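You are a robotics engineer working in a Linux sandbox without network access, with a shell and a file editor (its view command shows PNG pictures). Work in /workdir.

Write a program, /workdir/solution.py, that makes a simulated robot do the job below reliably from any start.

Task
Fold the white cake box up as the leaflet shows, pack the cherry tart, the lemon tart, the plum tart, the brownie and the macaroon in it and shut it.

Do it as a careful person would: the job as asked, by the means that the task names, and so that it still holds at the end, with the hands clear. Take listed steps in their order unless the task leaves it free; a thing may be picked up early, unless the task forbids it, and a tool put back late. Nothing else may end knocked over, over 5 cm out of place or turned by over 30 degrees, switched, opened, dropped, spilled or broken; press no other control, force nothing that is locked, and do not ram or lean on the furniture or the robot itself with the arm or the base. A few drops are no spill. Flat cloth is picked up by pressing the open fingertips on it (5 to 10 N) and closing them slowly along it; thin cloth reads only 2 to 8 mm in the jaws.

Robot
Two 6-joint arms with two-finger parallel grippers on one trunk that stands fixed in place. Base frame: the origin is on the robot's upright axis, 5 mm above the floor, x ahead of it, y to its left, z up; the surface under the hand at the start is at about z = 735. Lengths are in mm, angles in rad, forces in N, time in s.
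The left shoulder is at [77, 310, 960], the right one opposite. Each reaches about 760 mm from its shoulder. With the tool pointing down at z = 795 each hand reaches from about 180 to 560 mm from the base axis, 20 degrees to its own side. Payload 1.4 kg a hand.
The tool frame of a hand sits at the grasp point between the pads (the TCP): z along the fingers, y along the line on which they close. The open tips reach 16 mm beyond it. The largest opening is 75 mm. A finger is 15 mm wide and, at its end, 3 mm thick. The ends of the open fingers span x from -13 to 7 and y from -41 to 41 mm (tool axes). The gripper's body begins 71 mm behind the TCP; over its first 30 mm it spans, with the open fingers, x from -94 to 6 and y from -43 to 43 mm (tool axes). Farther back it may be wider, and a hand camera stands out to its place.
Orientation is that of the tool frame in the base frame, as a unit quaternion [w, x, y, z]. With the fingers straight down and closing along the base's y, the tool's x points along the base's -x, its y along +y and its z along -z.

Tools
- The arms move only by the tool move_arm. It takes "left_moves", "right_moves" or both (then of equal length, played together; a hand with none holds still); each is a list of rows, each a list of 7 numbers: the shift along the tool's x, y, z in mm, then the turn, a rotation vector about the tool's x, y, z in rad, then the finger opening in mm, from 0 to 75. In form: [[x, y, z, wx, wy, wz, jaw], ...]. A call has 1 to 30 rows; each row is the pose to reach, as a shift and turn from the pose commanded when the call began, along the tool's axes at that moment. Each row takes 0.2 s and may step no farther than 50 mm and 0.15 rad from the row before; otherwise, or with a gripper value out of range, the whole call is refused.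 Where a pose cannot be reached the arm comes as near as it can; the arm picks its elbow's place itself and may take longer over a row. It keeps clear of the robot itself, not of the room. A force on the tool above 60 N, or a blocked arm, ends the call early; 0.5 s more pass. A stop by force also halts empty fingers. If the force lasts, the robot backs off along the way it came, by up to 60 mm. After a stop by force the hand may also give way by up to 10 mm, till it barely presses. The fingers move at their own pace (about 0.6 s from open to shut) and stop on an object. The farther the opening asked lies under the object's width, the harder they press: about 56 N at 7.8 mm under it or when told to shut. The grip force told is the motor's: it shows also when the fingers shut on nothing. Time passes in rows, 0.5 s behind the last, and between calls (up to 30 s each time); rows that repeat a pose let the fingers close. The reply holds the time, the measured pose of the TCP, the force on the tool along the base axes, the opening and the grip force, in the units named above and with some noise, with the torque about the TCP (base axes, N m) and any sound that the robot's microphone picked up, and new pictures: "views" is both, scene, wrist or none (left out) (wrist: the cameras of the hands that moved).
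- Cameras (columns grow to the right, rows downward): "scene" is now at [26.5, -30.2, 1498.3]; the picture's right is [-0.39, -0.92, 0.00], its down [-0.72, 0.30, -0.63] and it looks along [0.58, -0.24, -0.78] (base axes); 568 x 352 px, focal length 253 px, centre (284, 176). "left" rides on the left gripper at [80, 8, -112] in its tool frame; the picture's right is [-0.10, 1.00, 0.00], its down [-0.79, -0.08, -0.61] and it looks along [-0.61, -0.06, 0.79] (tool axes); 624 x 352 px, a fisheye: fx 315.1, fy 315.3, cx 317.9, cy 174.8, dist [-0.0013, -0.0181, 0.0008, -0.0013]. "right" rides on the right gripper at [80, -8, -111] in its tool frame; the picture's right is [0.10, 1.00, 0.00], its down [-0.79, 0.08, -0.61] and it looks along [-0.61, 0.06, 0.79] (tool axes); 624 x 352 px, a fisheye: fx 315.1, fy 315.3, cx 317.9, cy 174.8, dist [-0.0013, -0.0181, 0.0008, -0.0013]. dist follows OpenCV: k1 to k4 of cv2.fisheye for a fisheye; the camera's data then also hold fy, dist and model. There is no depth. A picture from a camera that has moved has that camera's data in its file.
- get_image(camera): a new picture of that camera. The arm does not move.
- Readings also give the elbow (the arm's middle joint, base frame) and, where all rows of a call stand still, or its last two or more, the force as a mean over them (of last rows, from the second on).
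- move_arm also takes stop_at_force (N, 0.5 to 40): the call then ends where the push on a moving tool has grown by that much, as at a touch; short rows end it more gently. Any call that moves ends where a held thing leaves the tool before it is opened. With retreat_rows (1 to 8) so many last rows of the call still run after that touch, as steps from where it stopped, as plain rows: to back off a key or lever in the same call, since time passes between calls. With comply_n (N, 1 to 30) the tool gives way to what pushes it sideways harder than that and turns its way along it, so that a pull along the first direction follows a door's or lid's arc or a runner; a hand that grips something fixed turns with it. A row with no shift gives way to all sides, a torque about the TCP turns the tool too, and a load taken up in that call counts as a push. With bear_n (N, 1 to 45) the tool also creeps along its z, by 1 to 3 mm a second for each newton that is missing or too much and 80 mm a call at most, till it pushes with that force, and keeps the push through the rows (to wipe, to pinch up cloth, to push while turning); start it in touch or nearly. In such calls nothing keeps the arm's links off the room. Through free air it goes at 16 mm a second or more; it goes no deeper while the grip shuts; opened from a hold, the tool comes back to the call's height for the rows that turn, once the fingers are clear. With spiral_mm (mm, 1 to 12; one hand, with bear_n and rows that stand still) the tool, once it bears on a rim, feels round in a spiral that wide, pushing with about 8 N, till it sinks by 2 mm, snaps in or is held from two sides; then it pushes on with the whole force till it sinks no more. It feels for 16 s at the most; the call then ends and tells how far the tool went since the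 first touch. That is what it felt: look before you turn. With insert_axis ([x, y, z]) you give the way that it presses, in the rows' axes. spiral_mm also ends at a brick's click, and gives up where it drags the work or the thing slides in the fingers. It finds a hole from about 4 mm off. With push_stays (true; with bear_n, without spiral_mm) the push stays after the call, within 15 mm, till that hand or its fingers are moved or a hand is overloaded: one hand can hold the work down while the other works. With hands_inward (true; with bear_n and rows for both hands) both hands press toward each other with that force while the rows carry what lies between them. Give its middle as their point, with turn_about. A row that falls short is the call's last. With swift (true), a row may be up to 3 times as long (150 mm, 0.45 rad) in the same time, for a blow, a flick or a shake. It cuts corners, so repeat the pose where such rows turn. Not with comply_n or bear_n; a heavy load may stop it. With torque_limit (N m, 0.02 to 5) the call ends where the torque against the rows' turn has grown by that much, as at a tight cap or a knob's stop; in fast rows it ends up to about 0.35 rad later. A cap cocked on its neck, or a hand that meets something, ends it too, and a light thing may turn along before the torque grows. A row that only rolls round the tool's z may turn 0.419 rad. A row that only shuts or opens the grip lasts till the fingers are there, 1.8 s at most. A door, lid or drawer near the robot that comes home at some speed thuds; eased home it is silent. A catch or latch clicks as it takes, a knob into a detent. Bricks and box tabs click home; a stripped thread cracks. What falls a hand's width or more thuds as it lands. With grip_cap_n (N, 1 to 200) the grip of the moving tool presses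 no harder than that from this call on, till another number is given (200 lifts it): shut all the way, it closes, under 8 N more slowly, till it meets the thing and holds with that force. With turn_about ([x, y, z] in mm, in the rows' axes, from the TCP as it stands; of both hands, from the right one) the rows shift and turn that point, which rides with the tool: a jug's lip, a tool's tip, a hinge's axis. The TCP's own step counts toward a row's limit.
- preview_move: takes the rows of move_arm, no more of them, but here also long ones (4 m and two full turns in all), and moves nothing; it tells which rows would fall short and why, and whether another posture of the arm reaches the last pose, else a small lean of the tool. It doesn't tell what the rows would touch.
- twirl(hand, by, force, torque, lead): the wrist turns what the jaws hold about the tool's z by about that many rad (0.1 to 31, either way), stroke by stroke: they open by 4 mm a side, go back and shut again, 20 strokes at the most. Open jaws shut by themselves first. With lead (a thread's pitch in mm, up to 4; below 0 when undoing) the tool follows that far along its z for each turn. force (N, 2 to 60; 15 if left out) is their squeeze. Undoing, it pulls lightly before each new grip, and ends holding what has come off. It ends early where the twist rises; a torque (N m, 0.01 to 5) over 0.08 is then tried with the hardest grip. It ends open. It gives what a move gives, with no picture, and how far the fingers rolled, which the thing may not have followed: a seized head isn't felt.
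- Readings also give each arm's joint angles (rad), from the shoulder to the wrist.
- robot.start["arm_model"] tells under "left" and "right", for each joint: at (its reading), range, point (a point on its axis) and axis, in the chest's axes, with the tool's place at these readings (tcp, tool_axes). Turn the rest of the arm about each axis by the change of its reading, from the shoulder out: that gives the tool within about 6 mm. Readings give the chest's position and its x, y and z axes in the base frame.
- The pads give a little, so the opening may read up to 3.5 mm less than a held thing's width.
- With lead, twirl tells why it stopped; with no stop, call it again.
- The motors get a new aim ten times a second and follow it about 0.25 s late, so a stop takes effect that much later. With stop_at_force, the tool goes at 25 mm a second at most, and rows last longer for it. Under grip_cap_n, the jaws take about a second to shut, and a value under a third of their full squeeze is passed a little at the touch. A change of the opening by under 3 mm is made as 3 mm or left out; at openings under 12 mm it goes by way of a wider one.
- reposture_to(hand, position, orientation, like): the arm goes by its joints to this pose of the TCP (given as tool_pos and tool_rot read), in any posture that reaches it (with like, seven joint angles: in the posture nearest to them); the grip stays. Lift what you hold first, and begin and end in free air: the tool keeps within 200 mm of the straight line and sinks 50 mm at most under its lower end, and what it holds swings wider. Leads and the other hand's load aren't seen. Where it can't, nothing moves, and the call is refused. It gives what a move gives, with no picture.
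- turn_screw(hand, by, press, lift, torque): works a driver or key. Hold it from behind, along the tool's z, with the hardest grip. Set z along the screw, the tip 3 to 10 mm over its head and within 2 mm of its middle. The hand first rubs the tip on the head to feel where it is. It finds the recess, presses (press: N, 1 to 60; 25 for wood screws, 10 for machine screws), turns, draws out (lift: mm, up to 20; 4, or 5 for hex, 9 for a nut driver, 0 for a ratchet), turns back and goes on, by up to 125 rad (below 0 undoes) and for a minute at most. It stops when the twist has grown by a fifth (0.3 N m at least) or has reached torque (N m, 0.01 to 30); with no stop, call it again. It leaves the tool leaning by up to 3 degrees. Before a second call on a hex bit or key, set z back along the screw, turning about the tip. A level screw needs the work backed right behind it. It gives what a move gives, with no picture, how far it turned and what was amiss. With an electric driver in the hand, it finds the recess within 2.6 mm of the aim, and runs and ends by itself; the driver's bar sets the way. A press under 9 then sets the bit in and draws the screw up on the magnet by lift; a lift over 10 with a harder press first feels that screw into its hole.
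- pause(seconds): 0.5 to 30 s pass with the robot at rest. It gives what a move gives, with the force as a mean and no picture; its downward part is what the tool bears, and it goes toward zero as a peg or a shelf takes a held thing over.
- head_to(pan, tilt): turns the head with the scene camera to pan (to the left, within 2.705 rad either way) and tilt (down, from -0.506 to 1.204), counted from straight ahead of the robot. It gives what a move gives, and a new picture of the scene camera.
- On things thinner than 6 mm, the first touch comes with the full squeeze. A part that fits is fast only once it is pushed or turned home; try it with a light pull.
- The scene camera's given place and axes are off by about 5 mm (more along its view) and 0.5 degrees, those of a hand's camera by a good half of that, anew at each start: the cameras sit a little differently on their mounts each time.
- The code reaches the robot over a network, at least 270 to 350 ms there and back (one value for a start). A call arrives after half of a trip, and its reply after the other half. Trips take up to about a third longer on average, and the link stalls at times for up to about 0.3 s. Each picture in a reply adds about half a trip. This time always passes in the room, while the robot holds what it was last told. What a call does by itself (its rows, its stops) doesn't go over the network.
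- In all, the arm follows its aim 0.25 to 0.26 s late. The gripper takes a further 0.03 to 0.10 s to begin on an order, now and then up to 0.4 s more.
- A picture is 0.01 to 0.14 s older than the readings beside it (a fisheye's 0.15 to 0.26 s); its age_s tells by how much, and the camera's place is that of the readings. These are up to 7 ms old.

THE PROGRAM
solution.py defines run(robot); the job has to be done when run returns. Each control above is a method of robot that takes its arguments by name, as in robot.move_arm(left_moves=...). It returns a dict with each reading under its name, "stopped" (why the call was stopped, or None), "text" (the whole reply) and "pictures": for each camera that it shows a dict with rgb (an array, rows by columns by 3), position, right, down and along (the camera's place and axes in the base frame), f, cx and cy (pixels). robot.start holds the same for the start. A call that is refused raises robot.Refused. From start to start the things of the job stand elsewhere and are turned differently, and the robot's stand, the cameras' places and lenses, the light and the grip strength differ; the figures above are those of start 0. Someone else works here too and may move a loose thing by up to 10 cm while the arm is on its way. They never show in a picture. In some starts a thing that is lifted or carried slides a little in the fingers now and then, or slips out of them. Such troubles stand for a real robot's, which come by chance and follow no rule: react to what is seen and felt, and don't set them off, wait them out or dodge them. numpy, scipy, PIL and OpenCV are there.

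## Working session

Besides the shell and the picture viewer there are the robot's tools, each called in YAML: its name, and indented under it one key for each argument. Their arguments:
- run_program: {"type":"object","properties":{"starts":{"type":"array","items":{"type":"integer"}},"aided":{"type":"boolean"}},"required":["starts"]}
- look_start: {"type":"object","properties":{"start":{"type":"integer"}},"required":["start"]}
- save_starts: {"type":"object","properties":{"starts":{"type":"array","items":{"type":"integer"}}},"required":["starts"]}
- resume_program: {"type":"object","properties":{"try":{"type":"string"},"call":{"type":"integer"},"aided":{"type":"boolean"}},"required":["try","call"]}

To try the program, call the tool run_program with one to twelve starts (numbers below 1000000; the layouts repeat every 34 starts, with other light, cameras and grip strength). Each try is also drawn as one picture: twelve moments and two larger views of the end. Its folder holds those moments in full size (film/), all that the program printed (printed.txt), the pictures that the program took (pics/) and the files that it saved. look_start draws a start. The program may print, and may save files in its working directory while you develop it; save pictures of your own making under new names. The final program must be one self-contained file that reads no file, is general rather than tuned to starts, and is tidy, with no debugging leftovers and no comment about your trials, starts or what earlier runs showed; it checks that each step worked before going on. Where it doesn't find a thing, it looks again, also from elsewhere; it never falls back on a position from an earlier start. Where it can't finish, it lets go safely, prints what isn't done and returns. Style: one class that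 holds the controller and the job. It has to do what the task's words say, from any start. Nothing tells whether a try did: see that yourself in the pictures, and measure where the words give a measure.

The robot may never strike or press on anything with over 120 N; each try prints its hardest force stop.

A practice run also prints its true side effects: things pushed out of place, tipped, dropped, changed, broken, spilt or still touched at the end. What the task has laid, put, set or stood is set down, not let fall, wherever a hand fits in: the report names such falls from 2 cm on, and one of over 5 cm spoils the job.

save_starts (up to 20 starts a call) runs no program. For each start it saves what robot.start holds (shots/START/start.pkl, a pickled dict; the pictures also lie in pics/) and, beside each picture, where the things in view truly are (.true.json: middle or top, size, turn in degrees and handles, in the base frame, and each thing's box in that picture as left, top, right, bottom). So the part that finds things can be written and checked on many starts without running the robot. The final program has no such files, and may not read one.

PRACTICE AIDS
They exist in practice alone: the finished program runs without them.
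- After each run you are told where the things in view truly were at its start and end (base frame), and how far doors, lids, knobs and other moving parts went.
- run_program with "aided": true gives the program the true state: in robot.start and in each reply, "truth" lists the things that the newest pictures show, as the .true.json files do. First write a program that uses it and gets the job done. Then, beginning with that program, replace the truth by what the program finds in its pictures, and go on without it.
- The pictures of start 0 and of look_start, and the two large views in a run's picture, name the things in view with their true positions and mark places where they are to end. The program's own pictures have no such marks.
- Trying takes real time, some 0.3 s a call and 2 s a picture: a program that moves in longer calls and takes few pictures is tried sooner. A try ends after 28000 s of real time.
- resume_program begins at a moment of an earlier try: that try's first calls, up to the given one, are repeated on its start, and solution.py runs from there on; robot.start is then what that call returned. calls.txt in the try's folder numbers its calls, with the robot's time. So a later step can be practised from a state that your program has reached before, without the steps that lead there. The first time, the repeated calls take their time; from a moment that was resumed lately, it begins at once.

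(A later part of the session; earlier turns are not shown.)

run_program:
  starts: [11,67,20]
  aided: true

```text
start 11: the program ran to its end; ended at 245 s after 109 calls; force stops 0; side effects: none; picture: runs/147_start11/film.png
truly, at the start (base frame, mm): white cake box middle [515.0, -235.0, 741.0], turned 164.0 degrees; cherry tart middle [423.0, 113.0, 763.0], turned -157.0 degrees; white cake box inside top [514.0, -236.0, 743.0], turned 164.0 degrees; lemon tart middle [497.0, 143.0, 763.0], turned -120.0 degrees; plum tart middle [571.0, 173.0, 763.0], turned -83.0 degrees; brownie middle [484.0, 58.0, 764.0], turned -149.0 degrees; macaroon middle [567.0, 91.0, 764.0], turned -157.0 degrees; white cake box right side middle [402.0, -203.0, 741.0], turned to -0.0 degrees (shut 90.0, open 0.0); white cake box right front ear middle [432.0, -98.0, 741.0], turned to -0.0 degrees (shut 90.0, open 0.0); white cake box right back ear middle [373.0, -305.0, 741.0], turned to 0.0 degrees (shut 90.0, open 0.0); white cake box front wall middle [544.0, -131.0, 741.0], turned to -0.0 degrees (shut 90.0, open 0.0); white cake box wall top middle [550.0, -108.0, 741.0], turned to 0.0 degrees (shut 90.0, open 0.0); white cake box inner wall middle [557.0, -86.0, 741.0], turned to 0.0 degrees (shut 90.0, open 0.0); white cake box back wall middle [485.0, -338.0, 741.0], turned to 0.0 degrees (shut 90.0, open 0.0); white cake box right lid wing middle [353.0, -409.0, 741.0], turned to 0.0 degrees (shut 90.0, open 0.0); cooling board middle [511.0, 109.0, 746.0], turned -67.0 degrees
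truly, at the end (base frame, mm): white cake box middle [515.0, -235.0, 741.0], turned 164.0 degrees; cherry tart middle [425.0, 112.0, 763.0], turned -154.0 degrees; white cake box inside top [514.0, -236.0, 743.0], turned 164.0 degrees; lemon tart middle [497.0, 143.0, 763.0], turned -120.0 degrees; plum tart middle [571.0, 173.0, 763.0], turned -83.0 degrees; brownie middle [484.0, 58.0, 764.0], turned -149.0 degrees; macaroon middle [584.0, 117.0, 764.0], turned -156.0 degrees; white cake box right lid wing middle [353.0, -409.0, 741.0], turned to 0.0 degrees (shut 90.0, open 0.0); white cake box lid flap middle [431.0, -530.0, 741.0], turned to 0.0 degrees (shut 90.0, open 0.0); white cake box right back ear middle [373.0, -305.0, 741.0], turned to 0.0 degrees (shut 90.0, open 0.0); white cake box lid middle [458.0, -436.0, 741.0], turned to -0.0 degrees (shut 90.0, open 0.0); white cake box back wall middle [485.0, -338.0, 741.0], turned to 0.0 degrees (shut 90.0, open 0.0); white cake box left lid wing middle [560.0, -468.0, 741.0], turned to 0.0 degrees (shut 90.0, open 0.0); white cake box right side middle [402.0, -203.0, 741.0], turned to -0.0 degrees (shut 90.0, open 0.0); white cake box left back ear middle [598.0, -369.0, 741.0], turned to 0.0 degrees (shut 90.0, open 0.0)
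truly, parts that move: white cake box right side turns from 90 (shut) to 0 (open) degrees: -0 at the start, -0 to -0 on the way, -0 at the end; white cake box right front ear turns from 90 (shut) to 0 (open) degrees: -0 at the start, -0 to -0 on the way, -0 at the end; white cake box right back ear turns from 90 (shut) to 0 (open) degrees: 0 at the start, 0 to 0 on the way, 0 at the end; white cake box front wall turns from 90 (shut) to 0 (open) degrees: -0 at the start, -0 to -0 on the way, -0 at the end; white cake box wall top turns from 90 (shut) to 0 (open) degrees: 0 at the start, 0 to 0 on the way, 0 at the end; white cake box inner wall turns from 90 (shut) to 0 (open) degrees: 0 at the start, 0 to 0 on the way, 0 at the end; white cake box back wall turns from 90 (shut) to 0 (open) degrees: 0 at the start, 0 to 0 on the way, 0 at the end; white cake box right lid wing turns from 90 (shut) to 0 (open) degrees: 0 at the start, 0 to 0 on the way, 0 at the end

start 67: the program ran to its end; ended at 542 s after 251 calls; force stops 0; side effects: cherry tart broken; macaroon broken; picture: runs/147_start67/film.png
truly, at the start (base frame, mm): white cake box middle [479.0, -208.0, 740.0], turned 158.0 degrees; cherry tart middle [729.0, 100.0, 761.0], turned 14.0 degrees; white cake box inside top [479.0, -209.0, 742.0], turned 158.0 degrees; lemon tart middle [651.0, 82.0, 761.0], turned 51.0 degrees; plum tart middle [573.0, 64.0, 761.0], turned 88.0 degrees; brownie middle [677.0, 164.0, 763.0], turned 22.0 degrees; macaroon middle [589.0, 144.0, 763.0], turned 14.0 degrees; white cake box right side middle [371.0, -163.0, 740.0], turned to 0.0 degrees (shut 90.0, open 0.0); white cake box right front ear middle [413.0, -63.0, 740.0], turned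 to 0.0 degrees (shut 90.0, open 0.0); white cake box right back ear middle [331.0, -262.0, 740.0], turned to 0.0 degrees (shut 90.0, open 0.0); white cake box front wall middle [520.0, -109.0, 740.0], turned to -0.0 degrees (shut 90.0, open 0.0); white cake box wall top middle [529.0, -87.0, 740.0], turned to -0.0 degrees (shut 90.0, open 0.0); white cake box back wall middle [438.0, -307.0, 740.0], turned to -0.0 degrees (shut 90.0, open 0.0); white cake box inner wall middle [538.0, -65.0, 740.0], turned to 0.0 degrees (shut 90.0, open 0.0); white cake box right lid wing middle [299.0, -363.0, 740.0], turned to 0.0 degrees (shut 90.0, open 0.0); white cake box lid middle [399.0, -401.0, 740.0], turned to 0.0 degrees (shut 90.0, open 0.0)
truly, at the end (base frame, mm): white cake box middle [479.0, -208.0, 740.0], turned 158.0 degrees; cherry tart middle [708.0, 97.0, 761.0], turned 16.0 degrees; white cake box inside top [479.0, -209.0, 742.0], turned 158.0 degrees; lemon tart middle [624.0, 79.0, 761.0], turned 50.0 degrees; plum tart middle [551.0, 64.0, 761.0], turned 87.0 degrees; brownie middle [655.0, 164.0, 763.0], turned 21.0 degrees; macaroon middle [570.0, 144.0, 763.0], turned 3.0 degrees; cooling board middle [620.0, 118.0, 745.0], turned 103.0 degrees; white cake box inner wall middle [538.0, -65.0, 740.0], turned to 0.0 degrees (shut 90.0, open 0.0); white cake box wall top middle [529.0, -87.0, 740.0], turned to -0.0 degrees (shut 90.0, open 0.0); white cake box right front ear middle [413.0, -63.0, 740.0], turned to 0.0 degrees (shut 90.0, open 0.0); white cake box front wall middle [520.0, -109.0, 740.0], turned to -0.0 degrees (shut 90.0, open 0.0); white cake box lid flap middle [362.0, -492.0, 740.0], turned to 0.0 degrees (shut 90.0, open 0.0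); white cake box right lid wing middle [299.0, -363.0, 740.0], turned to 0.0 degrees (shut 90.0, open 0.0); white cake box lid middle [399.0, -401.0, 740.0], turned to 0.0 degrees (shut 90.0, open 0.0); white cake box left front ear middle [629.0, -152.0, 740.0], turned to 0.0 degrees (shut 90.0, open 0.0)
truly, parts that move: white cake box right side turns from 90 (shut) to 0 (open) degrees: 0 at the start, 0 to 0 on the way, 0 at the end; white cake box right front ear turns from 90 (shut) to 0 (open) degrees: 0 at the start, 0 to 0 on the way, 0 at the end; white cake box right back ear turns from 90 (shut) to 0 (open) degrees: 0 at the start, 0 to 0 on the way, 0 at the end; white cake box front wall turns from 90 (shut) to 0 (open) degrees: -0 at the start, -0 to -0 on the way, -0 at the end; white cake box wall top turns from 90 (shut) to 0 (open) degrees: -0 at the start, -0 to -0 on the way, -0 at the end; white cake box back wall turns from 90 (shut) to 0 (open) degrees: -0 at the start, -0 to -0 on the way, -0 at the end; white cake box inner wall turns from 90 (shut) to 0 (open) degrees: 0 at the start, 0 to 0 on the way, 0 at the end; white cake box right lid wing turns from 90 (shut) to 0 (open) degrees: 0 at the start, 0 to 0 on the way, 0 at the end

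start 20: the program ran to its end; ended at 393 s after 200 calls; force stops 0; side effects: none; picture: runs/147_start20/film.png
truly, at the start (base frame, mm): white cake box middle [417.0, -49.0, 747.0], turned -174.0 degrees; cherry tart middle [408.0, 350.0, 768.0], turned 107.0 degrees; white cake box inside top [418.0, -50.0, 749.0], turned -174.0 degrees; lemon tart middle [430.0, 273.0, 768.0], turned 144.0 degrees; plum tart middle [453.0, 196.0, 768.0], turned -179.0 degrees; brownie middle [346.0, 294.0, 770.0], turned 115.0 degrees; macaroon middle [372.0, 208.0, 770.0], turned 107.0 degrees; white cake box right front ear middle [290.0, 47.0, 747.0], turned to 0.0 degrees (shut 90.0, open 0.0); white cake box right side middle [301.0, -61.0, 747.0], turned to 0.0 degrees (shut 90.0, open 0.0); white cake box front wall middle [406.0, 58.0, 747.0], turned to -0.0 degrees (shut 90.0, open 0.0); white cake box wall top middle [404.0, 82.0, 747.0], turned to -0.0 degrees (shut 90.0, open 0.0); white cake box right back ear middle [312.0, -167.0, 747.0], turned to 0.0 degrees (shut 90.0, open 0.0); cooling board middle [395.0, 262.0, 752.0], turned -163.0 degrees; white cake box inner wall middle [401.0, 105.0, 747.0], turned to 0.0 degrees (shut 90.0, open 0.0); white cake box back wall middle [429.0, -155.0, 747.0], turned to -0.0 degrees (shut 90.0, open 0.0); white cake box left front ear middle [522.0, 72.0, 747.0], turned to 0.0 degrees (shut 90.0, open 0.0)
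truly, at the end (base frame, mm): white cake box middle [417.0, -49.0, 747.0], turned -174.0 degrees; cherry tart middle [403.0, 350.0, 768.0], turned 106.0 degrees; white cake box inside top [418.0, -50.0, 749.0], turned -174.0 degrees; lemon tart middle [430.0, 273.0, 768.0], turned 144.0 degrees; plum tart middle [453.0, 196.0, 768.0], turned -179.0 degrees; brownie middle [346.0, 294.0, 770.0], turned 115.0 degrees; macaroon middle [371.0, 208.0, 770.0], turned 107.0 degrees; cooling board middle [395.0, 262.0, 752.0], turned -163.0 degrees; white cake box inner wall middle [401.0, 105.0, 747.0], turned to 0.0 degrees (shut 90.0, open 0.0); white cake box wall top middle [404.0, 82.0, 747.0], turned to -0.0 degrees (shut 90.0, open 0.0); white cake box front wall middle [406.0, 58.0, 747.0], turned to -0.0 degrees (shut 90.0, open 0.0); white cake box right front ear middle [290.0, 47.0, 747.0], turned to 0.0 degrees (shut 90.0, open 0.0); white cake box left front ear middle [522.0, 72.0, 747.0], turned to 0.0 degrees (shut 90.0, open 0.0); white cake box right side middle [301.0, -61.0, 747.0], turned to 0.0 degrees (shut 90.0, open 0.0); white cake box left side middle [534.0, -36.0, 747.0], turned to 0.0 degrees (shut 90.0, open 0.0); white cake box right lid wing middle [332.0, -271.0, 747.0], turned to 0.0 degrees (shut 90.0, open 0.0)
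truly, parts that move: white cake box right front ear turns from 90 (shut) to 0 (open) degrees: 0 at the start, 0 to 0 on the way, 0 at the end; white cake box right side turns from 90 (shut) to 0 (open) degrees: 0 at the start, 0 to 0 on the way, 0 at the end; white cake box front wall turns from 90 (shut) to 0 (open) degrees: -0 at the start, -0 to -0 on the way, -0 at the end; white cake box wall top turns from 90 (shut) to 0 (open) degrees: -0 at the start, -0 to -0 on the way, -0 at the end; white cake box right back ear turns from 90 (shut) to 0 (open) degrees: 0 at the start, 0 to 0 on the way, 0 at the end; white cake box inner wall turns from 90 (shut) to 0 (open) degrees: 0 at the start, 0 to 0 on the way, 0 at the end; white cake box back wall turns from 90 (shut) to 0 (open) degrees: -0 at the start, -0 to -0 on the way, -0 at the end; white cake box left front ear turns from 90 (shut) to 0 (open) degrees: 0 at the start, 0 to 0 on the way, 0 at the end
```

```bash
cd /workdir; grep -h "@\|FAIL\|EXC" runs/147_*/notes.txt | cut -c1-260
```

```text
 72 @ cher A 43:1>39:4>39:4 43:1>42:2>42:2 43:1>41:6>40:3 43:1*>38:5>38:4 44:1>39:4>39:4 43:1>39:4>39:4 41:3*>40:2>40:2 45:1*>40:2>40:3
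 88 @ cher B 42:2 41:2 39:4 38:4 38:4 39:3 40:2 37:4
104 @ cher C 47:0>44:0>41:1*>37:4*>37:4 47:0>44:0>40:2*>36:4* 43:0>42:1>40:10>39:2
107 FAIL the macaroon is not where it was ['take:1895', 'find_near:2213', 'find_near:1769']
 68 @ cher A 45:2>45:2>45:2 46:1>45:2>45:2 45:1>42:5>42:7 45:1>41:12>42:6 46:1>43:6>43:5 45:2>45:1>45:1 45:2>41:7>42:7 45:2>45:1>45:2
 84 @ cher B 45:3 44:0* 44:3 45:2 44:3 45:2 44:3 45:2
100 @ cher C 48:0>45:1>45:2>45:2>45:2 47:0>44:3>44:2>44:2 45:2>45:3>45:2>45:2
166 @ maca A 41:1>40:6>40:6 41:1>40:6>40:7 40:6>40:6>40:6 40:6>40:5>40:6 41:2>39:19>40:6 41:3>41:3>41:3 40:6>40:6>40:6 40:5>40:4>40:5
182 @ maca B 40:5 40:5 41:3 40:3 41:2 40:6 41:3 40:4
198 @ maca C 42:0>40:5>40:4>40:5>40:5 41:3>41:2>41:2>41:2 41:4>41:4>41:4>41:4
 88 @ cher A 43:1>39:3>39:3 42:1>38:4>38:4 43:1>38:4>38:4 38:6*>37:3>37:3 40:1>36:3>36:4 40:1>35:6>35:6 38:2*>38:2>38:3 40:1>36:9>32:7
104 @ cher B 35:3 33:5 37:1* 34:5 36:3 36:3 36:3 36:2*
120 @ cher C 47:0>44:0>41:0>37:2*>35:3* 44:0>41:0>40:0>36:2* 44:0>41:0>38:1>36:1
217 @ maca A 40:1>37:6>37:6 39:1>35:7>35:7 38:1>31:21>30:5 31:2>27:13>26:7 27:1>27:2>27:1 28:0>25:3>25:5 29:0>24:21>23:5 27:0>24:3>24:3
233 @ maca B 26:0 25:0 26:0 25:0 28:0 27:0 27:0 28:0
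249 @ maca C 43:0>40:0>37:0>34:0>31:0 40:0>37:0>36:0>33:0 40:0>38:0>34:0>32:0
```

```bash
cd /workdir/dev; sed -n '/def call/,/def move/p' p1_arm.py; grep -n "adrift" p*.py; grep -n "2\.5" fake.py
```

```text
    def call(self, name, **arguments):
        before = {hand: self.read_tool(hand) for hand in HANDS}
        reply = getattr(self.robot, name)(**arguments)
        self.reading.update(reply)
        self.clicks += sum(line.count('click') for line in reply['text'].splitlines() if line.startswith('heard'))
        for hand in HANDS:
            moved = gap(before[hand], self.read_tool(hand))
            keep = np.exp(-np.linalg.norm(moved[:3]) / 200 - np.linalg.norm(moved[3:]))
            part = SLACK[hand]
            self.x[part] *= keep
            self.P[part] *= keep
            self.P[:, part] *= keep
            self.P[part, part] += np.diag((1 - keep ** 2) * SLACK_SD ** 2)
        return reply

    def rows(self, hand, ways, speed):
        """Waypoints cut into steps of one row each."""
        rows, here = [], self.goal[hand]
        for way in ways:
            way = way._replace(jaw=here.jaw if way.jaw is None else way.jaw)
            twist, stride = gap(here.pose, way.pose), .2 * (way.speed or speed)
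            count = int(np.ceil(max(np.linalg.norm(twist[:3]) / min(stride, 40), np.abs(way.push - here.push)[:3].max() / 8,
                                    np.linalg.norm(twist[3:]) / min(.12, stride / 120), 1)))
            rows += [Way(nudged(here.pose, twist * share), way.jaw, here.push + (way.push - here.push) * share)
                     for share in np.arange(1, count + 1) / count]
            here = way
        return rows

    def give(self, hand, q, push):
        """How far the soft joints give under a push."""
        return push @ self.forward(hand, q)[1] / STIFFNESS if push.any() else np.zeros(6)

    def sprung(self, hand, q, push):
        """The command under which the joints rest at q and exert the push, or as much of it as they may."""
        give = self.give(hand, q, push)
        return q + give * MOST_GIVE / max(MOST_GIVE, *np.abs(give))

    def aims(self, hand, rows):
        """The joint angles to command for the rows, each joint led by its friction."""
        aims, at, lead = [], self.joints(hand), 0.
        for row in rows:
            q = self.solve(hand, row.pose, leeway=.1)
            if q is None:
                raise Trouble(f'the {hand} arm cannot reach a pose')
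            want = np.clip((q - at) / .003, -1, 1)
            lead = np.where(np.abs(want) > .1, want, .6 * lead)
            at = np.clip(at, q + (lead - 1) * JOINT_LAG, q + (lead + 1) * JOINT_LAG)
            aims.append(self.sprung(hand, q, row.push) + lead * JOINT_LAG)
        return np.clip(aims, SPAN[0] + .004, SPAN[1] - .004)

    def move(self, speed=200., hold=0, views=None, grip=None, slips=4, **ways):
p1_arm.py:21:        self.calibrated, self.adrift = set(), set()
p1_arm.py:157:                    self.adrift.add(hand)
p1_arm.py:298:            if hand in self.adrift:
p1_arm.py:302:                self.adrift.remove(hand)
42:            s.T[h]=s.T[h]@M; s.r[h+'_joint angles']=np.insert(s.a[h],2,0).tolist(); s.r[h+'_tool_pos']=s.k.forward(h,s.a[h])[0][:3,3].tolist(); s.r[h+'_gripper_width']=max(r[6],40*(s.cap[h]==2.5)); s.r[h+'_grasp_force']=2*(r[6]<41)
```

```bash
cd /workdir; python3 - <<'E'
p='dev/p1_arm.py'; s=open(p).read()
old='''                for hand in HANDS if reply['stopped'] else rows:
                    self.aim[hand], self.goal[hand] = self.joints(hand), Way(self.tool(hand), self.goal[hand].jaw)
                    self.adrift.add(hand)
'''
new='''                self.note_halt(HANDS if reply['stopped'] else rows)
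'''
assert old in s; s=s.replace(old,new)
s=s.replace('''    def move(self, speed=200.''','''    def note_halt(self, hands):
        """After a stop the robot commands the hands to where they are."""
        for hand in hands:
            self.aim[hand], self.goal[hand] = self.joints(hand), Way(self.tool(hand), self.goal[hand].jaw)
            self.adrift.add(hand)

    def move(self, speed=200.''')
open(p,'w').write(s)
p='dev/p6_pack.py'; s=open(p).read()
old=s[s.index('    def set_jaws'):s.index('    def holds')]
new='''    def set_jaws(self, hand, jaw, rows=1):
        """Moves the jaws with a light grip while the arm stands still."""
        way = self.goal[hand] = self.goal[hand]._replace(jaw=float(jaw))
        if self.call('move_arm', grip_cap_n=2.5, **{hand + '_moves': [[0.] * 6 + [way.jaw]] * rows})['stopped']:
            self.note_halt(HANDS)
            self.move(**{hand: [way]})

'''
s=s.replace(old,new)
s=s.replace('''        Jaws that shut in one go overshoot, so they close on a brittle pastry step by step. As they make
        no small moves, each step goes by way of a wider opening.
''','''        Jaws that shut in one go overshoot, so they close by the smallest steps that they make. On a brittle
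        pastry the steps are smaller still, each going by way of a wider opening.
''')
old='''        else:
            self.set_jaws(hand, 0, 9)
'''
new='''        else:
            for jaw in np.arange(PASTRIES[kind].width + 6.5, 18, -3.1):
                self.set_jaws(hand, jaw)
                if self.holds(hand) and self.reading[hand + '_gripper_width'] > jaw + 3.5:
                    break
'''
assert old in s; s=s.replace(old,new)
open(p,'w').write(s)
E
sed -n '/def route/,/def park/p' dev/p1_arm.py | sed -n '/adrift/,+6p' | head -12; dev/mk.sh; dev/nt.sh 135_75 255 300 | cut -c1-170; rm -f /tmp/*.png; python3 dev/ov.py 2 1 135_75:R:269 135_75:R:277
```

```text
256 brownie at [609. 97.] err [13. 7. -10. 1.] tilt 0
257 brownie at [608. 97.] err [12. 7. -9. -1.] tilt 0
262 grip 4 0.0 35.7 3.2
265 brownie in [377. -113.] err [9. -19. -3. 2.] tilt 0
265 PACK THE MACAROON (right (586 6 746 30 35 0 6) (431 -129 737 15 35 0 6)) room 18 cpu 3
269 FAIL the macaroon is not where it was ['pack:1903', 'take:1887', 'find_near:2205', 'find_near:1761']
273 PACK THE MACAROON (right (586 6 746 45 35 0 6) (432 -129 737 15 35 0 6)) room 18 cpu 3
277 FAIL the macaroon is not where it was ['pack:1903', 'take:1887', 'find_near:2205', 'find_near:1761']
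281 PACK THE MACAROON (right (586 6 746 15 35 0 6) (432 -129 737 15 35 0 6)) room 18 cpu 3
285 FAIL the macaroon is not where it was ['pack:1903', 'take:1887', 'find_near:2205', 'find_near:1761']
289 PACK THE MACAROON (right (586 6 746 60 35 0 6) (432 -129 737 15 35 0 6)) room 18 cpu 3
293 FAIL the macaroon is not where it was ['pack:1903', 'take:1887', 'find_near:2205', 'find_near:1761']
295 END t 1209 cpu 116
```

View /tmp/a.png

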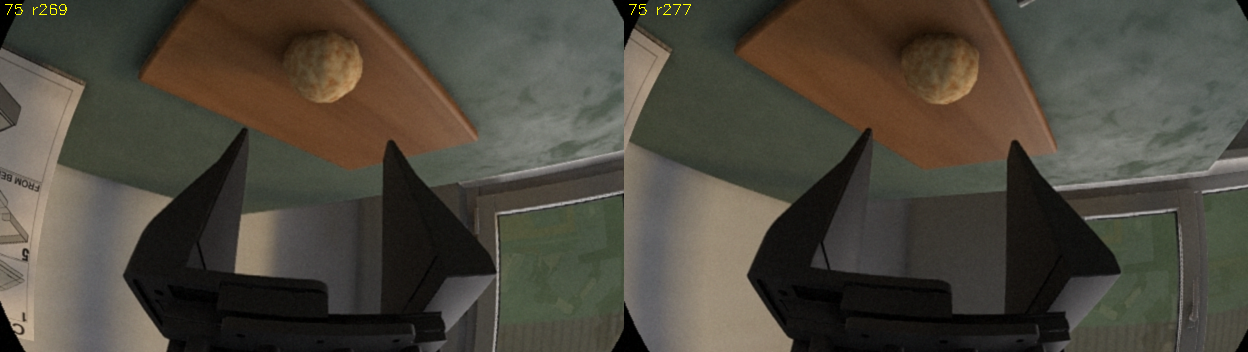

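```bash
cd /workdir/dev; cat > t_near.py <<'E'
"""t_near.py pattern: merit and distance of each find_near"""
import sys; sys.path.insert(0,'/workdir/dev')
from ov import *
for run in runs(sys.argv[1]):
    L=load(run); out=[]
    for i,(nm,r,e) in enumerate(L):
        if e and 'tag' in e and (e['tag'].endswith('take') or e['tag'].endswith('set_down')) and r.get('pictures'):
            s,r,e=at(L,e['n']); h=[k for k in r['pictures'] if k!='scene'][0]
            kind=list(S.PASTRIES)[6-e['pre']['left']]
            if e['tag'].endswith('take'): place=s.loose[kind].copy(); place[2]=s.x[2]+S.BOARD
            else: place=np.r_[S.apply(s.goal[h].pose,S.TIP-5*S.UP)[:2],s.x[2]+3,0]
            places = np.array([[dx, dy, 0, 0] for dx, dy in S.product(range(-36, 37, 4), repeat=2)]) + place
            m,f=s.spot(s.views({h:r['pictures'][h]})[0],kind,places); d=np.linalg.norm(f[:2]-place[:2])
            out.append((kind[0],e['n'],m,d,e['tag'][-4:],h[0]))
    print(run,' '.join(f"{k}:{min([o[2] for o in out if o[0]==k],default=0):.2f}" for k in 'clpbm'),'|',' '.join(f'{k}{n}{t[0]}{h}:{m:.2f}/{d:.0f}' for k,n,m,d,t,h in out if m<.4 or d>20))
E
python3 t_near.py '135*' & python3 t_near.py '134*' > /tmp/n134.txt; wait; cat /tmp/n134.txt
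```

```text
135_start11 c:0.94 l:0.85 p:1.03 b:0.88 m:0.55 | 
135_start18 c:0.05 l:0.93 p:0.97 b:0.85 m:0.72 | c219tl:0.14/12 c228tl:0.05/6
135_start21 c:0.79 l:0.95 p:1.02 b:0.81 m:0.71 | 
135_start26 c:0.00 l:0.00 p:0.00 b:0.00 m:0.00 | 
135_start28 c:0.82 l:0.78 p:1.01 b:0.56 m:0.68 | c209tl:1.13/28
135_start34 c:0.34 l:0.29 p:0.32 b:0.50 m:0.77 | c227tl:0.35/1 c228tl:0.34/2 l248dl:0.29/21 p258tr:0.63/33 p267tr:0.59/29 p276tl:0.37/1 p277tl:0.32/0 b295dl:0.50/23
135_start43 c:0.78 l:0.89 p:1.00 b:0.70 m:0.82 | 
135_start48 c:0.44 l:0.91 p:0.00 b:0.00 m:0.00 | 
135_start50 c:0.00 l:0.00 p:0.00 b:0.00 m:0.00 | 
135_start57 c:0.59 l:0.45 p:1.01 b:0.48 m:0.24 | b308dr:0.63/52 b328dr:0.86/23 m331tr:0.24/15
135_start67 c:0.43 l:0.85 p:1.04 b:0.51 m:0.73 | 
135_start75 c:0.81 l:0.69 p:0.43 b:0.40 m:0.19 | m269tr:0.28/13 m277tr:0.26/12 m285tr:0.20/12 m293tr:0.19/23
134_start17 c:1.07 l:0.96 p:1.01 b:0.61 m:0.65 | 
134_start18 c:0.00 l:0.00 p:0.00 b:0.00 m:0.00 | 
134_start20 c:1.00 l:0.90 p:0.94 b:0.76 m:0.81 | 
134_start21 c:0.83 l:0.97 p:1.04 b:0.67 m:0.70 | 
134_start22 c:0.02 l:0.97 p:0.60 b:0.66 m:0.42 | c268dl:0.02/38
134_start24 c:1.01 l:0.03 p:0.97 b:0.82 m:0.82 | l252dl:0.03/39
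134_start25 c:1.00 l:0.97 p:0.91 b:0.74 m:0.62 | p238tl:0.91/51
134_start26 c:0.89 l:0.81 p:0.79 b:0.02 m:0.69 | b296dl:0.02/24
134_start28 c:0.00 l:0.00 p:1.01 b:0.48 m:0.67 | c222dl:0.00/29 l260dl:0.10/55 l314dl:0.00/30
134_start34 c:0.01 l:0.00 p:0.00 b:0.00 m:0.00 | c214tl:0.37/1 c215tl:0.33/2 c245tl:0.33/10 c246tl:0.15/13 c277dl:0.01/34
134_start67 c:0.01 l:0.00 p:0.00 b:0.00 m:0.00 | c244dl:0.07/63 c254tl:0.39/1 c266dl:0.01/37 c293dl:0.01/36
134_start75 c:0.00 l:0.00 p:0.00 b:0.00 m:0.00 | c269dl:0.07/60 c292dl:0.00/40 c325dr:0.04/21
```

```bash
cd /workdir/dev; grep -n "^COLOURS" -B3 -A22 p0_head.py | cut -c1-170; grep -n "learn_white" p*.py; cat > t_like.py <<'E'
import sys; sys.path.insert(0,'/workdir/dev')
from ov import *
import cv2
ims=[]
for a in sys.argv[1:]:
    run,n=a.split(':'); L=load(run.replace('_','_start')); s,r,e=at(L,int(n)); h=[k for k in r['pictures'] if k!='scene'][0]
    kind=list(S.PASTRIES)[6-e['pre']['left']]; v=s.views({h:r['pictures'][h]})[0]; lk=s.looks(v,kind)
    place=s.loose[kind].copy() if e['tag'].endswith('take') else np.r_[S.apply(s.goal[h].pose,S.TIP-5*S.UP)[:2],s.x[2]+3,0]
    m,f=s.spot(v,kind,np.array([[dx, dy, 0, 0] for dx, dy in S.product(range(-36, 37, 4), repeat=2)]) + place)
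    uv=S.project(v[1],S.apply(S.inverse(s.camera(*v[:2])),f[:3]+S.PASTRIES[kind].face@S.about(S.UP,f[3]).T)); hull=cv2.convexHull(uv.astype(np.int32))
    mk=cv2.fillConvexPoly(np.zeros(lk.shape[:2],np.uint8),hull,1)>0
    with np.printoptions(precision=2): print(a,kind,h,round(m,2),'white',s.white[h],'col',np.median(lk[mk],0),lk[mk].std(0))
    im=r['pictures'][h]['rgb'].copy(); cv2.polylines(im,[hull],True,(0,255,0)); g=np.repeat(((lk[...,3].clip(-1,1)+1)*127).astype(np.uint8)[...,None],3,2)
    ims.append(np.vstack([im[:200,180:460],g[:200,180:460]]))
cv2.imwrite('/tmp/a.png',np.hstack(ims)[...,::-1])
E
python3 t_like.py 135_75:269 135_57:331 135_34:227 135_34:276 135_18:219
```

```text
231-FAR, NUDGE = 670., np.array([-36., 0, 0])
232-
233-# Colours against the white card's, as logarithms of red to green, green to blue and brightness: means and spreads.
234:COLOURS = {'cherry tart': ((1.1, 0, -1.2), (.3, .27, .35)),
235-           'lemon tart': ((.19, 1.2, -.5), (.06, .27, .35)),
236-           'plum tart': ((.48, -.4, -1.1), (.15, .25, .35)),
237-           'brownie': ((.25, .1, -1.15), (.05, .06, .35)),
238-           'macaroon': ((.13, .24, -.1), (.045, .05, .3)),
239-           'crust': ((.23, .48, -.4), (.05, .1, .35)),
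240-           'board': ((.29, .33, -.75), (.055, .09, .35)),
241-           'table': ((-.25, .1, -.7), (.12, .08, .45)),
242-           'grey': ((0, 0, -.5), (.04, .05, .7))}
243-IN_GLARE = {'cherry tart': ('plum tart', 'brownie'), 'plum tart': ('brownie',), 'lemon tart': ('macaroon',)}
244-
245-# The right arm at zero angles, from the chest; the left one is its mirror image.
246-AXIS_POINTS = np.array([[60, -300, 0], [80, -300, 0], [80, -300, 264], [20, -300, 509], [20, -300, 583],
247-                        [20, -300, 583]], float)
248-AXES = np.array([[0, 0, 1], [0, 1, 0], [0, 1, 0], [0, 1, 0], [1, 0, 0], [0, 1, 0]], float)
249-TOOL = pose(about([1, 0, 0], -90), [64, -133.7, 583])
250-MIRROR = {'right': np.eye(4), 'left': np.diag([1., -1, 1, 1])}
251-SHOULDER = {hand: apply(MIRROR[hand], AXIS_POINTS[0]) for hand in HANDS}
252-SPAN = np.array([[-2.58, -1.53, .3, -1.535, .04, -2.055], [3.01, 2.05, 3.05, 1.535, 3.1, 2.055]])
253-STIFFNESS = np.array([68, 68, 68, 8.5, 8.5, 8.5]) * 1000
254-MOST_GIVE = .35
255-JOINT_LAG = np.array([.005, .011, .010, .008, .008, .008])
256-
p3_survey.py:18:            self.learn_white(self.views({hand: reply['pictures'][hand]})[0])
p3_survey.py:97:        self.learn_white(view)
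p6_pack.py:4:    def learn_white(self, view):
pd2.py:16:                s.learn_white(v)
pd2.py:20:        v=s.views({'scene':P['scene']})[0]; s.learn_white(v)
135_75:269 macaroon right 0.28 white [109.28 104.81 100.48] col [ 0.21  0.36 -0.32 -0.83] [0.04 0.04 0.29 0.67]
135_57:331 macaroon right 0.24 white [136.4  139.36 132.2 ] col [ 0.17  0.31 -0.27  0.49] [0.04 0.05 0.22 0.75]
135_34:227 cherry tart left 0.38 white [181.7  178.73 173.11] col [ 0.51  0.09 -0.86  0.2 ] [0.13 0.16 0.15 0.62]
135_34:276 plum tart left 0.41 white [181.7  178.73 173.11] col [ 0.19 -0.06 -0.79 -0.  ] [0.04 0.17 0.14 0.55]
135_18:219 cherry tart left 0.19 white [133.81 137.3  130.39] col [ 0.28  0.29 -0.8  -0.99] [0.16 0.17 0.22 0.59]
```

View /tmp/a.png

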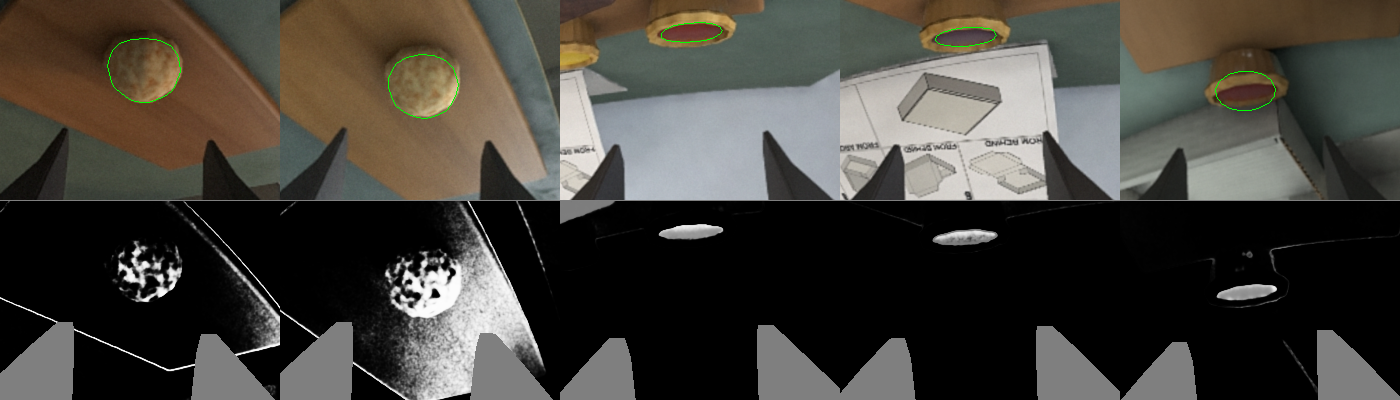

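```bash
cd /workdir/dev; cat > t_col.py <<'E'
import sys; sys.path.insert(0,'/workdir/dev')
from ov import *
import cv2
def col(s,v,kind,f):
    lk=s.looks(v,kind); uv=S.project(v[1],S.apply(S.inverse(s.camera(*v[:2])),f[:3]+S.PASTRIES[kind].face)); c=uv.mean(0)
    mk=lambda k: cv2.fillConvexPoly(np.zeros(lk.shape[:2],np.uint8),cv2.convexHull((c+k*(uv-c)).round().astype(np.int32)),1)>0
    return np.r_[np.median(lk[mk(.8)],0)[:3],np.median(lk[mk(1.8)&~mk(1.3)],0)[:3]]
for run in runs(sys.argv[1]):
    L=load(run); sc=None
    for i,(nm,r,e) in enumerate(L):
        if e and 'tag' in e and e['pre']['left']==2:
            if nm=='get_image' and e['tag'].endswith('pack'):
                s,r,e=at(L,e['n']); s2=at(L,e['n']+1)[0]
                if 'macaroon' in s2.loose: sc=col(s2,s2.views(r['pictures'])[0],'macaroon',s2.loose['macaroon'])
            elif e['tag'].endswith('take') and r.get('pictures') and sc is not None:
                s,r,e=at(L,e['n']); h=[k for k in r['pictures'] if k!='scene'][0]; v=s.views({h:r['pictures'][h]})[0]
                m,f=s.spot(v,'macaroon',np.array([[dx, dy, 0, 0] for dx, dy in S.product(range(-36, 37, 4), repeat=2)]) + s.loose['macaroon'])
                print(run,h[0],f'{m:.2f}',' '.join(f'{x:5.2f}' for x in sc),' |',' '.join(f'{x:5.2f}' for x in col(s,v,'macaroon',f))); break
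E
python3 t_col.py '135*' & (python3 t_col.py '134*'; python3 t_col.py '131*') > /tmp/n134.txt 2>&1; wait; cat /tmp/n134.txt | cut -c1-150 | tail -22
```

```text
135_start11 r 0.55  0.14  0.28 -0.16  0.27  0.37 -0.69  |  0.13  0.30 -0.42  0.21  0.34 -0.69
135_start18 l 0.78  0.15  0.22 -0.24  0.26  0.31 -0.65  |  0.18  0.25 -0.11  0.29  0.37 -0.54
135_start21 l 0.83  0.14  0.22 -0.09  0.24  0.33 -0.53  |  0.15  0.20  0.01  0.30  0.37 -0.55
135_start28 l 0.70  0.08  0.18 -0.03  0.31  0.33 -0.59  |  0.03  0.19  0.15  0.32  0.42 -0.47
135_start34 l 0.96  0.13  0.19 -0.10  0.30  0.25 -0.60  |  0.10  0.20 -0.03  0.30  0.36 -0.64
135_start43 l 0.85  0.11  0.27 -0.20  0.26  0.28 -0.58  |  0.13  0.24 -0.32  0.28  0.25 -0.75
135_start57 r 0.24  0.16  0.29 -0.11  0.28  0.38 -0.52  |  0.17  0.31 -0.22  0.25  0.29 -0.42
135_start67 l 0.82  0.14  0.23 -0.16  0.24  0.31 -0.46  |  0.11  0.27 -0.03  0.26  0.45 -0.51
135_start75 r 0.28  0.18  0.25 -0.07  0.31  0.27 -0.61  |  0.20  0.35 -0.26  0.33  0.36 -0.51
134_start17 l 0.65  0.15  0.24  0.00  0.33  0.34 -0.43  |  0.13  0.28  0.13  0.31  0.48 -0.40
134_start20 l 0.83  0.12  0.24 -0.23  0.29  0.27 -0.62  |  0.11  0.24 -0.18  0.30  0.32 -0.65
134_start21 l 0.81  0.13  0.22 -0.09  0.24  0.33 -0.54  |  0.15  0.20 -0.01  0.29  0.37 -0.59
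134_start22 l 0.47  0.14  0.20 -0.36  0.23  0.20 -0.46  |  0.17  0.27 -0.19  0.31  0.32 -0.49
134_start24 l 0.85  0.14  0.28 -0.14  0.28  0.38 -0.51  |  0.12  0.25 -0.12  0.28  0.39 -0.56
134_start25 l 0.69  0.12  0.35 -0.13  0.29  0.36 -0.41  |  0.13  0.29 -0.00  0.34  0.31 -0.42
134_start26 l 0.75  0.14  0.25 -0.16  0.30  0.29 -0.52  |  0.12  0.26 -0.06  0.31  0.35 -0.55
134_start28 l 0.68  0.08  0.19 -0.03  0.31  0.33 -0.62  |  0.04  0.20  0.03  0.33  0.43 -0.57
131_start10 l 0.74  0.17  0.27 -0.11  0.34  0.32 -0.57  |  0.17  0.26 -0.18  0.32  0.31 -0.66
131_start11 l 0.70  0.13  0.28 -0.17  0.26  0.37 -0.69  |  0.12  0.33 -0.05  0.26  0.51 -0.65
131_start12 l 0.86  0.13  0.25 -0.14  0.26  0.33 -0.54  |  0.11  0.21 -0.21  0.26  0.34 -0.66
131_start13 l 0.70  0.13  0.20 -0.24  0.25  0.22 -0.66  |  0.14  0.23 -0.36  0.29  0.30 -0.82
131_start15 l 0.80  0.13  0.23 -0.15  0.25  0.29 -0.56  |  0.13  0.24 -0.40  0.26  0.32 -0.85
131_start19 l 0.87  0.14  0.24 -0.18  0.27  0.32 -0.70  |  0.12  0.24 -0.09  0.25  0.31 -0.71
131_start3 l 0.73  0.15  0.27 -0.14  0.28  0.35 -0.64  |  0.17  0.26 -0.10  0.30  0.30 -0.63
131_start33 l 0.72  0.14  0.24 -0.09  0.27  0.30 -0.50  |  0.14  0.30 -0.13  0.32  0.43 -0.68
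131_start36 l 0.80  0.15  0.26  0.15  0.30  0.32 -0.33  |  0.12  0.22  0.42  0.27  0.33 -0.14
131_start41 l 0.83  0.15  0.21 -0.08  0.30  0.31 -0.62  |  0.16  0.21  0.22  0.33  0.35 -0.41
131_start8 l 0.74  0.14  0.26 -0.15  0.28  0.36 -0.63  |  0.16  0.25 -0.14  0.32  0.33 -0.63
```

```bash
cd /workdir/dev; cat > t_tex.py <<'E'
import sys; sys.path.insert(0,'/workdir/dev')
from ov import *
import cv2,pickle,os
if not os.path.exists('/tmp/macs.pkl'):
  D=[]
  for run in runs('135*')+runs('134*')+runs('131*'):
    L=load(run); seen=set()
    for i,(nm,r,e) in enumerate(L):
        if e and 'tag' in e and e['pre']['left']==2 and e['tag'][-4:] in('take','down') and r.get('pictures'):
            s,r,e=at(L,e['n']); h=[k for k in r['pictures'] if k!='scene'][0]; v=s.views({h:r['pictures'][h]})[0]
            place=s.loose['macaroon'].copy() if e['tag'].endswith('take') else np.r_[S.apply(s.goal[h].pose,S.TIP-5*S.UP)[:2],s.x[2]+3,0]
            D.append((run,e['n'],e['tag'][-4:],v,s.white[h],s.camera(*v[:2]),place))
  pickle.dump(D,open('/tmp/macs.pkl','wb'))
D=pickle.load(open('/tmp/macs.pkl','rb')); ims=[]; last=None
s=S.CakeBoxPacker.__new__(S.CakeBoxPacker)
for run,n,tag,v,w,cam,place in D:
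    s.white={v[0]:w}; s.camera=lambda *a: cam
    m,f=s.spot(v,'macaroon',np.array([[dx, dy, 0, 0] for dx, dy in S.product(range(-36, 37, 4), repeat=2)]) + place)
    lk=s.looks(v,'macaroon'); b=lk[...,2]; d=np.abs(cv2.GaussianBlur(b,(0,0),1.3)-cv2.GaussianBlur(b,(0,0),2.6))
    t=cv2.medianBlur((d*4000).clip(0,255).astype(np.uint8),15)
    uv=S.project(v[1],S.apply(S.inverse(cam),f[:3]+S.PASTRIES['macaroon'].face)); c=uv.mean(0)
    hull=lambda k: cv2.convexHull((c+k*(uv-c)).round().astype(np.int32)); mk=lambda k: cv2.fillConvexPoly(np.zeros(lk.shape[:2],np.uint8),hull(k),1)>0
    if (run,tag)!=last or v[0]=='right': print(f"{run[:4]+run[9:]}:{n}{v[0][0]}{tag[0]} {m:.2f} z{f[2]-place[2]:.0f} {np.median(t[mk(.8)]):.0f}/{np.median(t[mk(1.9)&~mk(1.3)]):.0f}",end=' | ')
    if (run,tag)!=last and (v[0]=='right' or m<.66) and len(ims)<8:
        im=v[1]['rgb'].copy(); cv2.polylines(im,[hull(1)],True,(0,255,0)); x0=int(c[0])-80; y0=max(0,int(c[1])-70); g=lambda a: np.repeat(a[...,None],3,2)
        ims.append(np.vstack([a[y0:y0+140,x0:x0+160] for a in (im,g((t*3.).clip(0,255).astype(np.uint8)),g(((lk[...,3].clip(-1,1)+1)*127).astype(np.uint8)))]))
    last=(run,tag)
cv2.imwrite('/tmp/a.png',np.hstack(ims)[...,::-1])
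E
python3 t_tex.py
```

```text
135_11:271rt 0.55 z0 67/17 | 135_11:272rt 0.61 z1 57/13 | 135_11:299rd 0.57 z-0 71/57 | 135_18:292lt 0.78 z0 58/13 | 135_18:309ld 0.79 z3 59/28 | 135_21:271lt 0.83 z0 70/20 | 135_21:295ld 0.71 z4 68/32 | 135_28:282lt 0.70 z0 53/13 | 135_28:298ld 0.68 z3 63/54 | 135_34:299lt 0.96 z0 65/19 | 135_34:319ld 0.77 z5 68/51 | 135_43:357lt 0.85 z1 62/17 | 135_43:369ld 0.82 z4 62/49 | 135_57:331rt 0.24 z-2 67/16 | 135_57:338rt 0.45 z2 66/20 | 135_57:339rt 0.47 z1 64/19 | 135_57:355rd 0.50 z3 67/30 | 135_67:280lt 0.82 z0 71/16 | 135_67:298ld 0.73 z5 71/35 | 135_75:269rt 0.28 z1 78/24 | 135_75:277rt 0.26 z1 74/23 | 135_75:285rt 0.20 z-1 74/30 | 135_75:293rt 0.19 z2 39/26 | 134_17:307lt 0.65 z0 63/14 | 134_17:320ld 0.73 z5 66/32 | 134_20:333lt 0.83 z0 58/17 | 134_20:343ld 0.81 z4 58/44 | 134_21:284lt 0.81 z0 71/19 | 134_21:297ld 0.70 z5 71/41 | 134_22:339lt 0.47 z0 65/13 | 134_22:351ld 0.58 z4 74/41 | 134_24:306lt 0.85 z1 59/10 | 134_24:320ld 0.82 z4 57/43 | 134_25:269lt 0.69 z0 69/17 | 134_25:282ld 0.70 z2 77/40 | 134_26:320lt 0.75 z0 65/14 | 134_26:333ld 0.70 z6 64/33 | 134_28:369lt 0.68 z1 54/13 | 134_28:382ld 0.79 z5 64/44 | 131_10:269lt 0.74 z0 65/17 | 131_10:277ld 0.77 z3 62/34 | 131_11:272lt 0.70 z0 64/14 | 131_11:280ld 0.61 z-1 68/56 | 131_12:254lt 0.86 z0 66/19 | 131_12:263ld 0.81 z4 64/32 | 131_13:265lt 0.70 z0 70/15 | 131_13:272ld 0.61 z3 69/39 | 131_15:258lt 0.80 z0 71/22 | 131_15:267ld 0.77 z3 68/45 | 131_19:264lt 0.87 z0 69/20 | 131_19:273ld 0.84 z5 71/44 | 131_3:297lt 0.73 z0 59/15 | 131_3:306ld 0.78 z5 65/52 | 131_33:258lt 0.72 z0 68/19 | 131_33:265ld 0.74 z5 73/24 | 131_36:253lt 0.80 z0 53/17 | 131_36:262ld 0.80 z3 62/34 | 131_41:280lt 0.83 z0 64/20 | 131_41:288ld 0.59 z2 71/41 | 131_8:308lt 0.74 z0 61/16 | 131_8:316ld 0.77 z3 61/39 |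 
```

View /tmp/a.png

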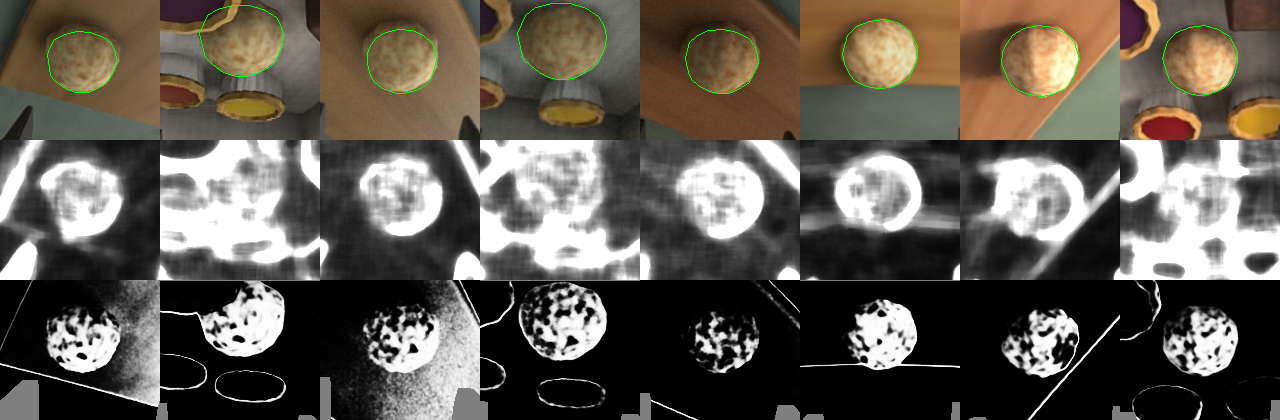

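```bash
cd /workdir; python3 - <<'E'
p='dev/p6_pack.py'; s=open(p).read()
old=s[s.index("        likeness = ((2 * odds[kind]"):s.index("        return np.dstack([colour, np.pad")]
new='''        own = odds[kind] + sum(odds[each] for each in IN_GLARE.get(kind, ())) / 2
        if kind == 'macaroon' and name != 'scene':
            own = .4 * own + .6 * self.mottling(colour[..., 2]) * (own + odds['board'] + odds['crust'])
        likeness = (2 * own / (sum(odds.values()) + .02) - 1) * (1 - mask)
'''
s=s.replace(old,new)
s=s.replace('''    def looks(self, view, kind):''','''    @staticmethod
    def mottling(brightness):
        """From 0 where a close picture is as smooth as the board to 1 where it is as mottled as the macaroon."""
        grain = np.abs(cv2.GaussianBlur(brightness, (0, 0), 1.3) - cv2.GaussianBlur(brightness, (0, 0), 2.6))
        return np.interp(cv2.medianBlur(np.clip(4000 * grain, 0, 255).astype(np.uint8), 15), (25, 45), (0, 1))

    def looks(self, view, kind):''')
open(p,'w').write(s)
E
dev/mk.sh; cd dev; python3 t_tex.py | tr '|' '\n' | awk '{printf "%s %s %s|",$1,$2,$3}' | tr '|' '\n' | sort -k2 -n | head -14 | tr '\n' '|'
```

```text
  |135_75:285rt 0.28 z1|135_75:277rt 0.32 z3|135_75:293rt 0.32 z3|135_75:269rt 0.34 z3|135_57:331rt 0.37 z5|134_22:339lt 0.39 z3|134_28:369lt 0.43 z3|135_11:271rt 0.46 z3|135_28:282lt 0.46 z2|135_57:338rt 0.48 z4|135_57:339rt 0.48 z5|134_21:284lt 0.55 z2|131_33:258lt 0.56 z1|
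```

View /tmp/a.png

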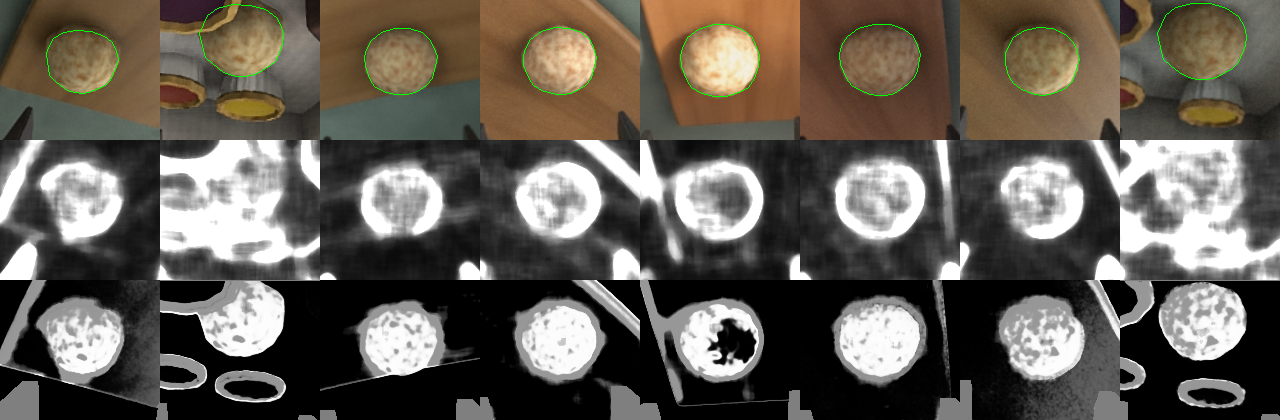

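```bash
cd /workdir; python3 - <<'E'
p='dev/p6_pack.py'; s=open(p).read()
s=s.replace("own = .4 * own + .6 * self.mottling(colour[..., 2]) * (own + odds['board'] + odds['crust'])","own = own + self.mottling(colour[..., 2]) * (odds['board'] + odds['crust'])")
s=s.replace("""        return np.interp(cv2.medianBlur(np.clip(4000 * grain, 0, 255).astype(np.uint8), 15), (25, 45), (0, 1))""",
"""        grain = cv2.medianBlur(np.clip(4000 * grain, 0, 255).astype(np.uint8), 15)
        return np.interp(cv2.erode(grain, cv2.getStructuringElement(cv2.MORPH_ELLIPSE, (15, 15))), (28, 45), (0, 1))""")
open(p,'w').write(s)
E
dev/mk.sh; cd dev; python3 t_tex.py | tr '|' '\n' | awk '{printf "%s %s %s|",$1,$2,$3}' | tr '|' '\n' | sort -k2 -n | head -14 | tr '\n' '|'
```

```text
  |135_57:331rt 0.46 z5|135_75:293rt 0.51 z1|131_41:288ld 0.57 z3|134_22:339lt 0.60 z2|131_11:280ld 0.62 z0|135_11:271rt 0.64 z6|135_75:285rt 0.65 z4|135_57:338rt 0.67 z4|135_57:339rt 0.69 z4|135_75:277rt 0.69 z5|134_28:369lt 0.70 z2|135_11:299rd 0.70 z-0|135_28:282lt 0.72 z0|
```

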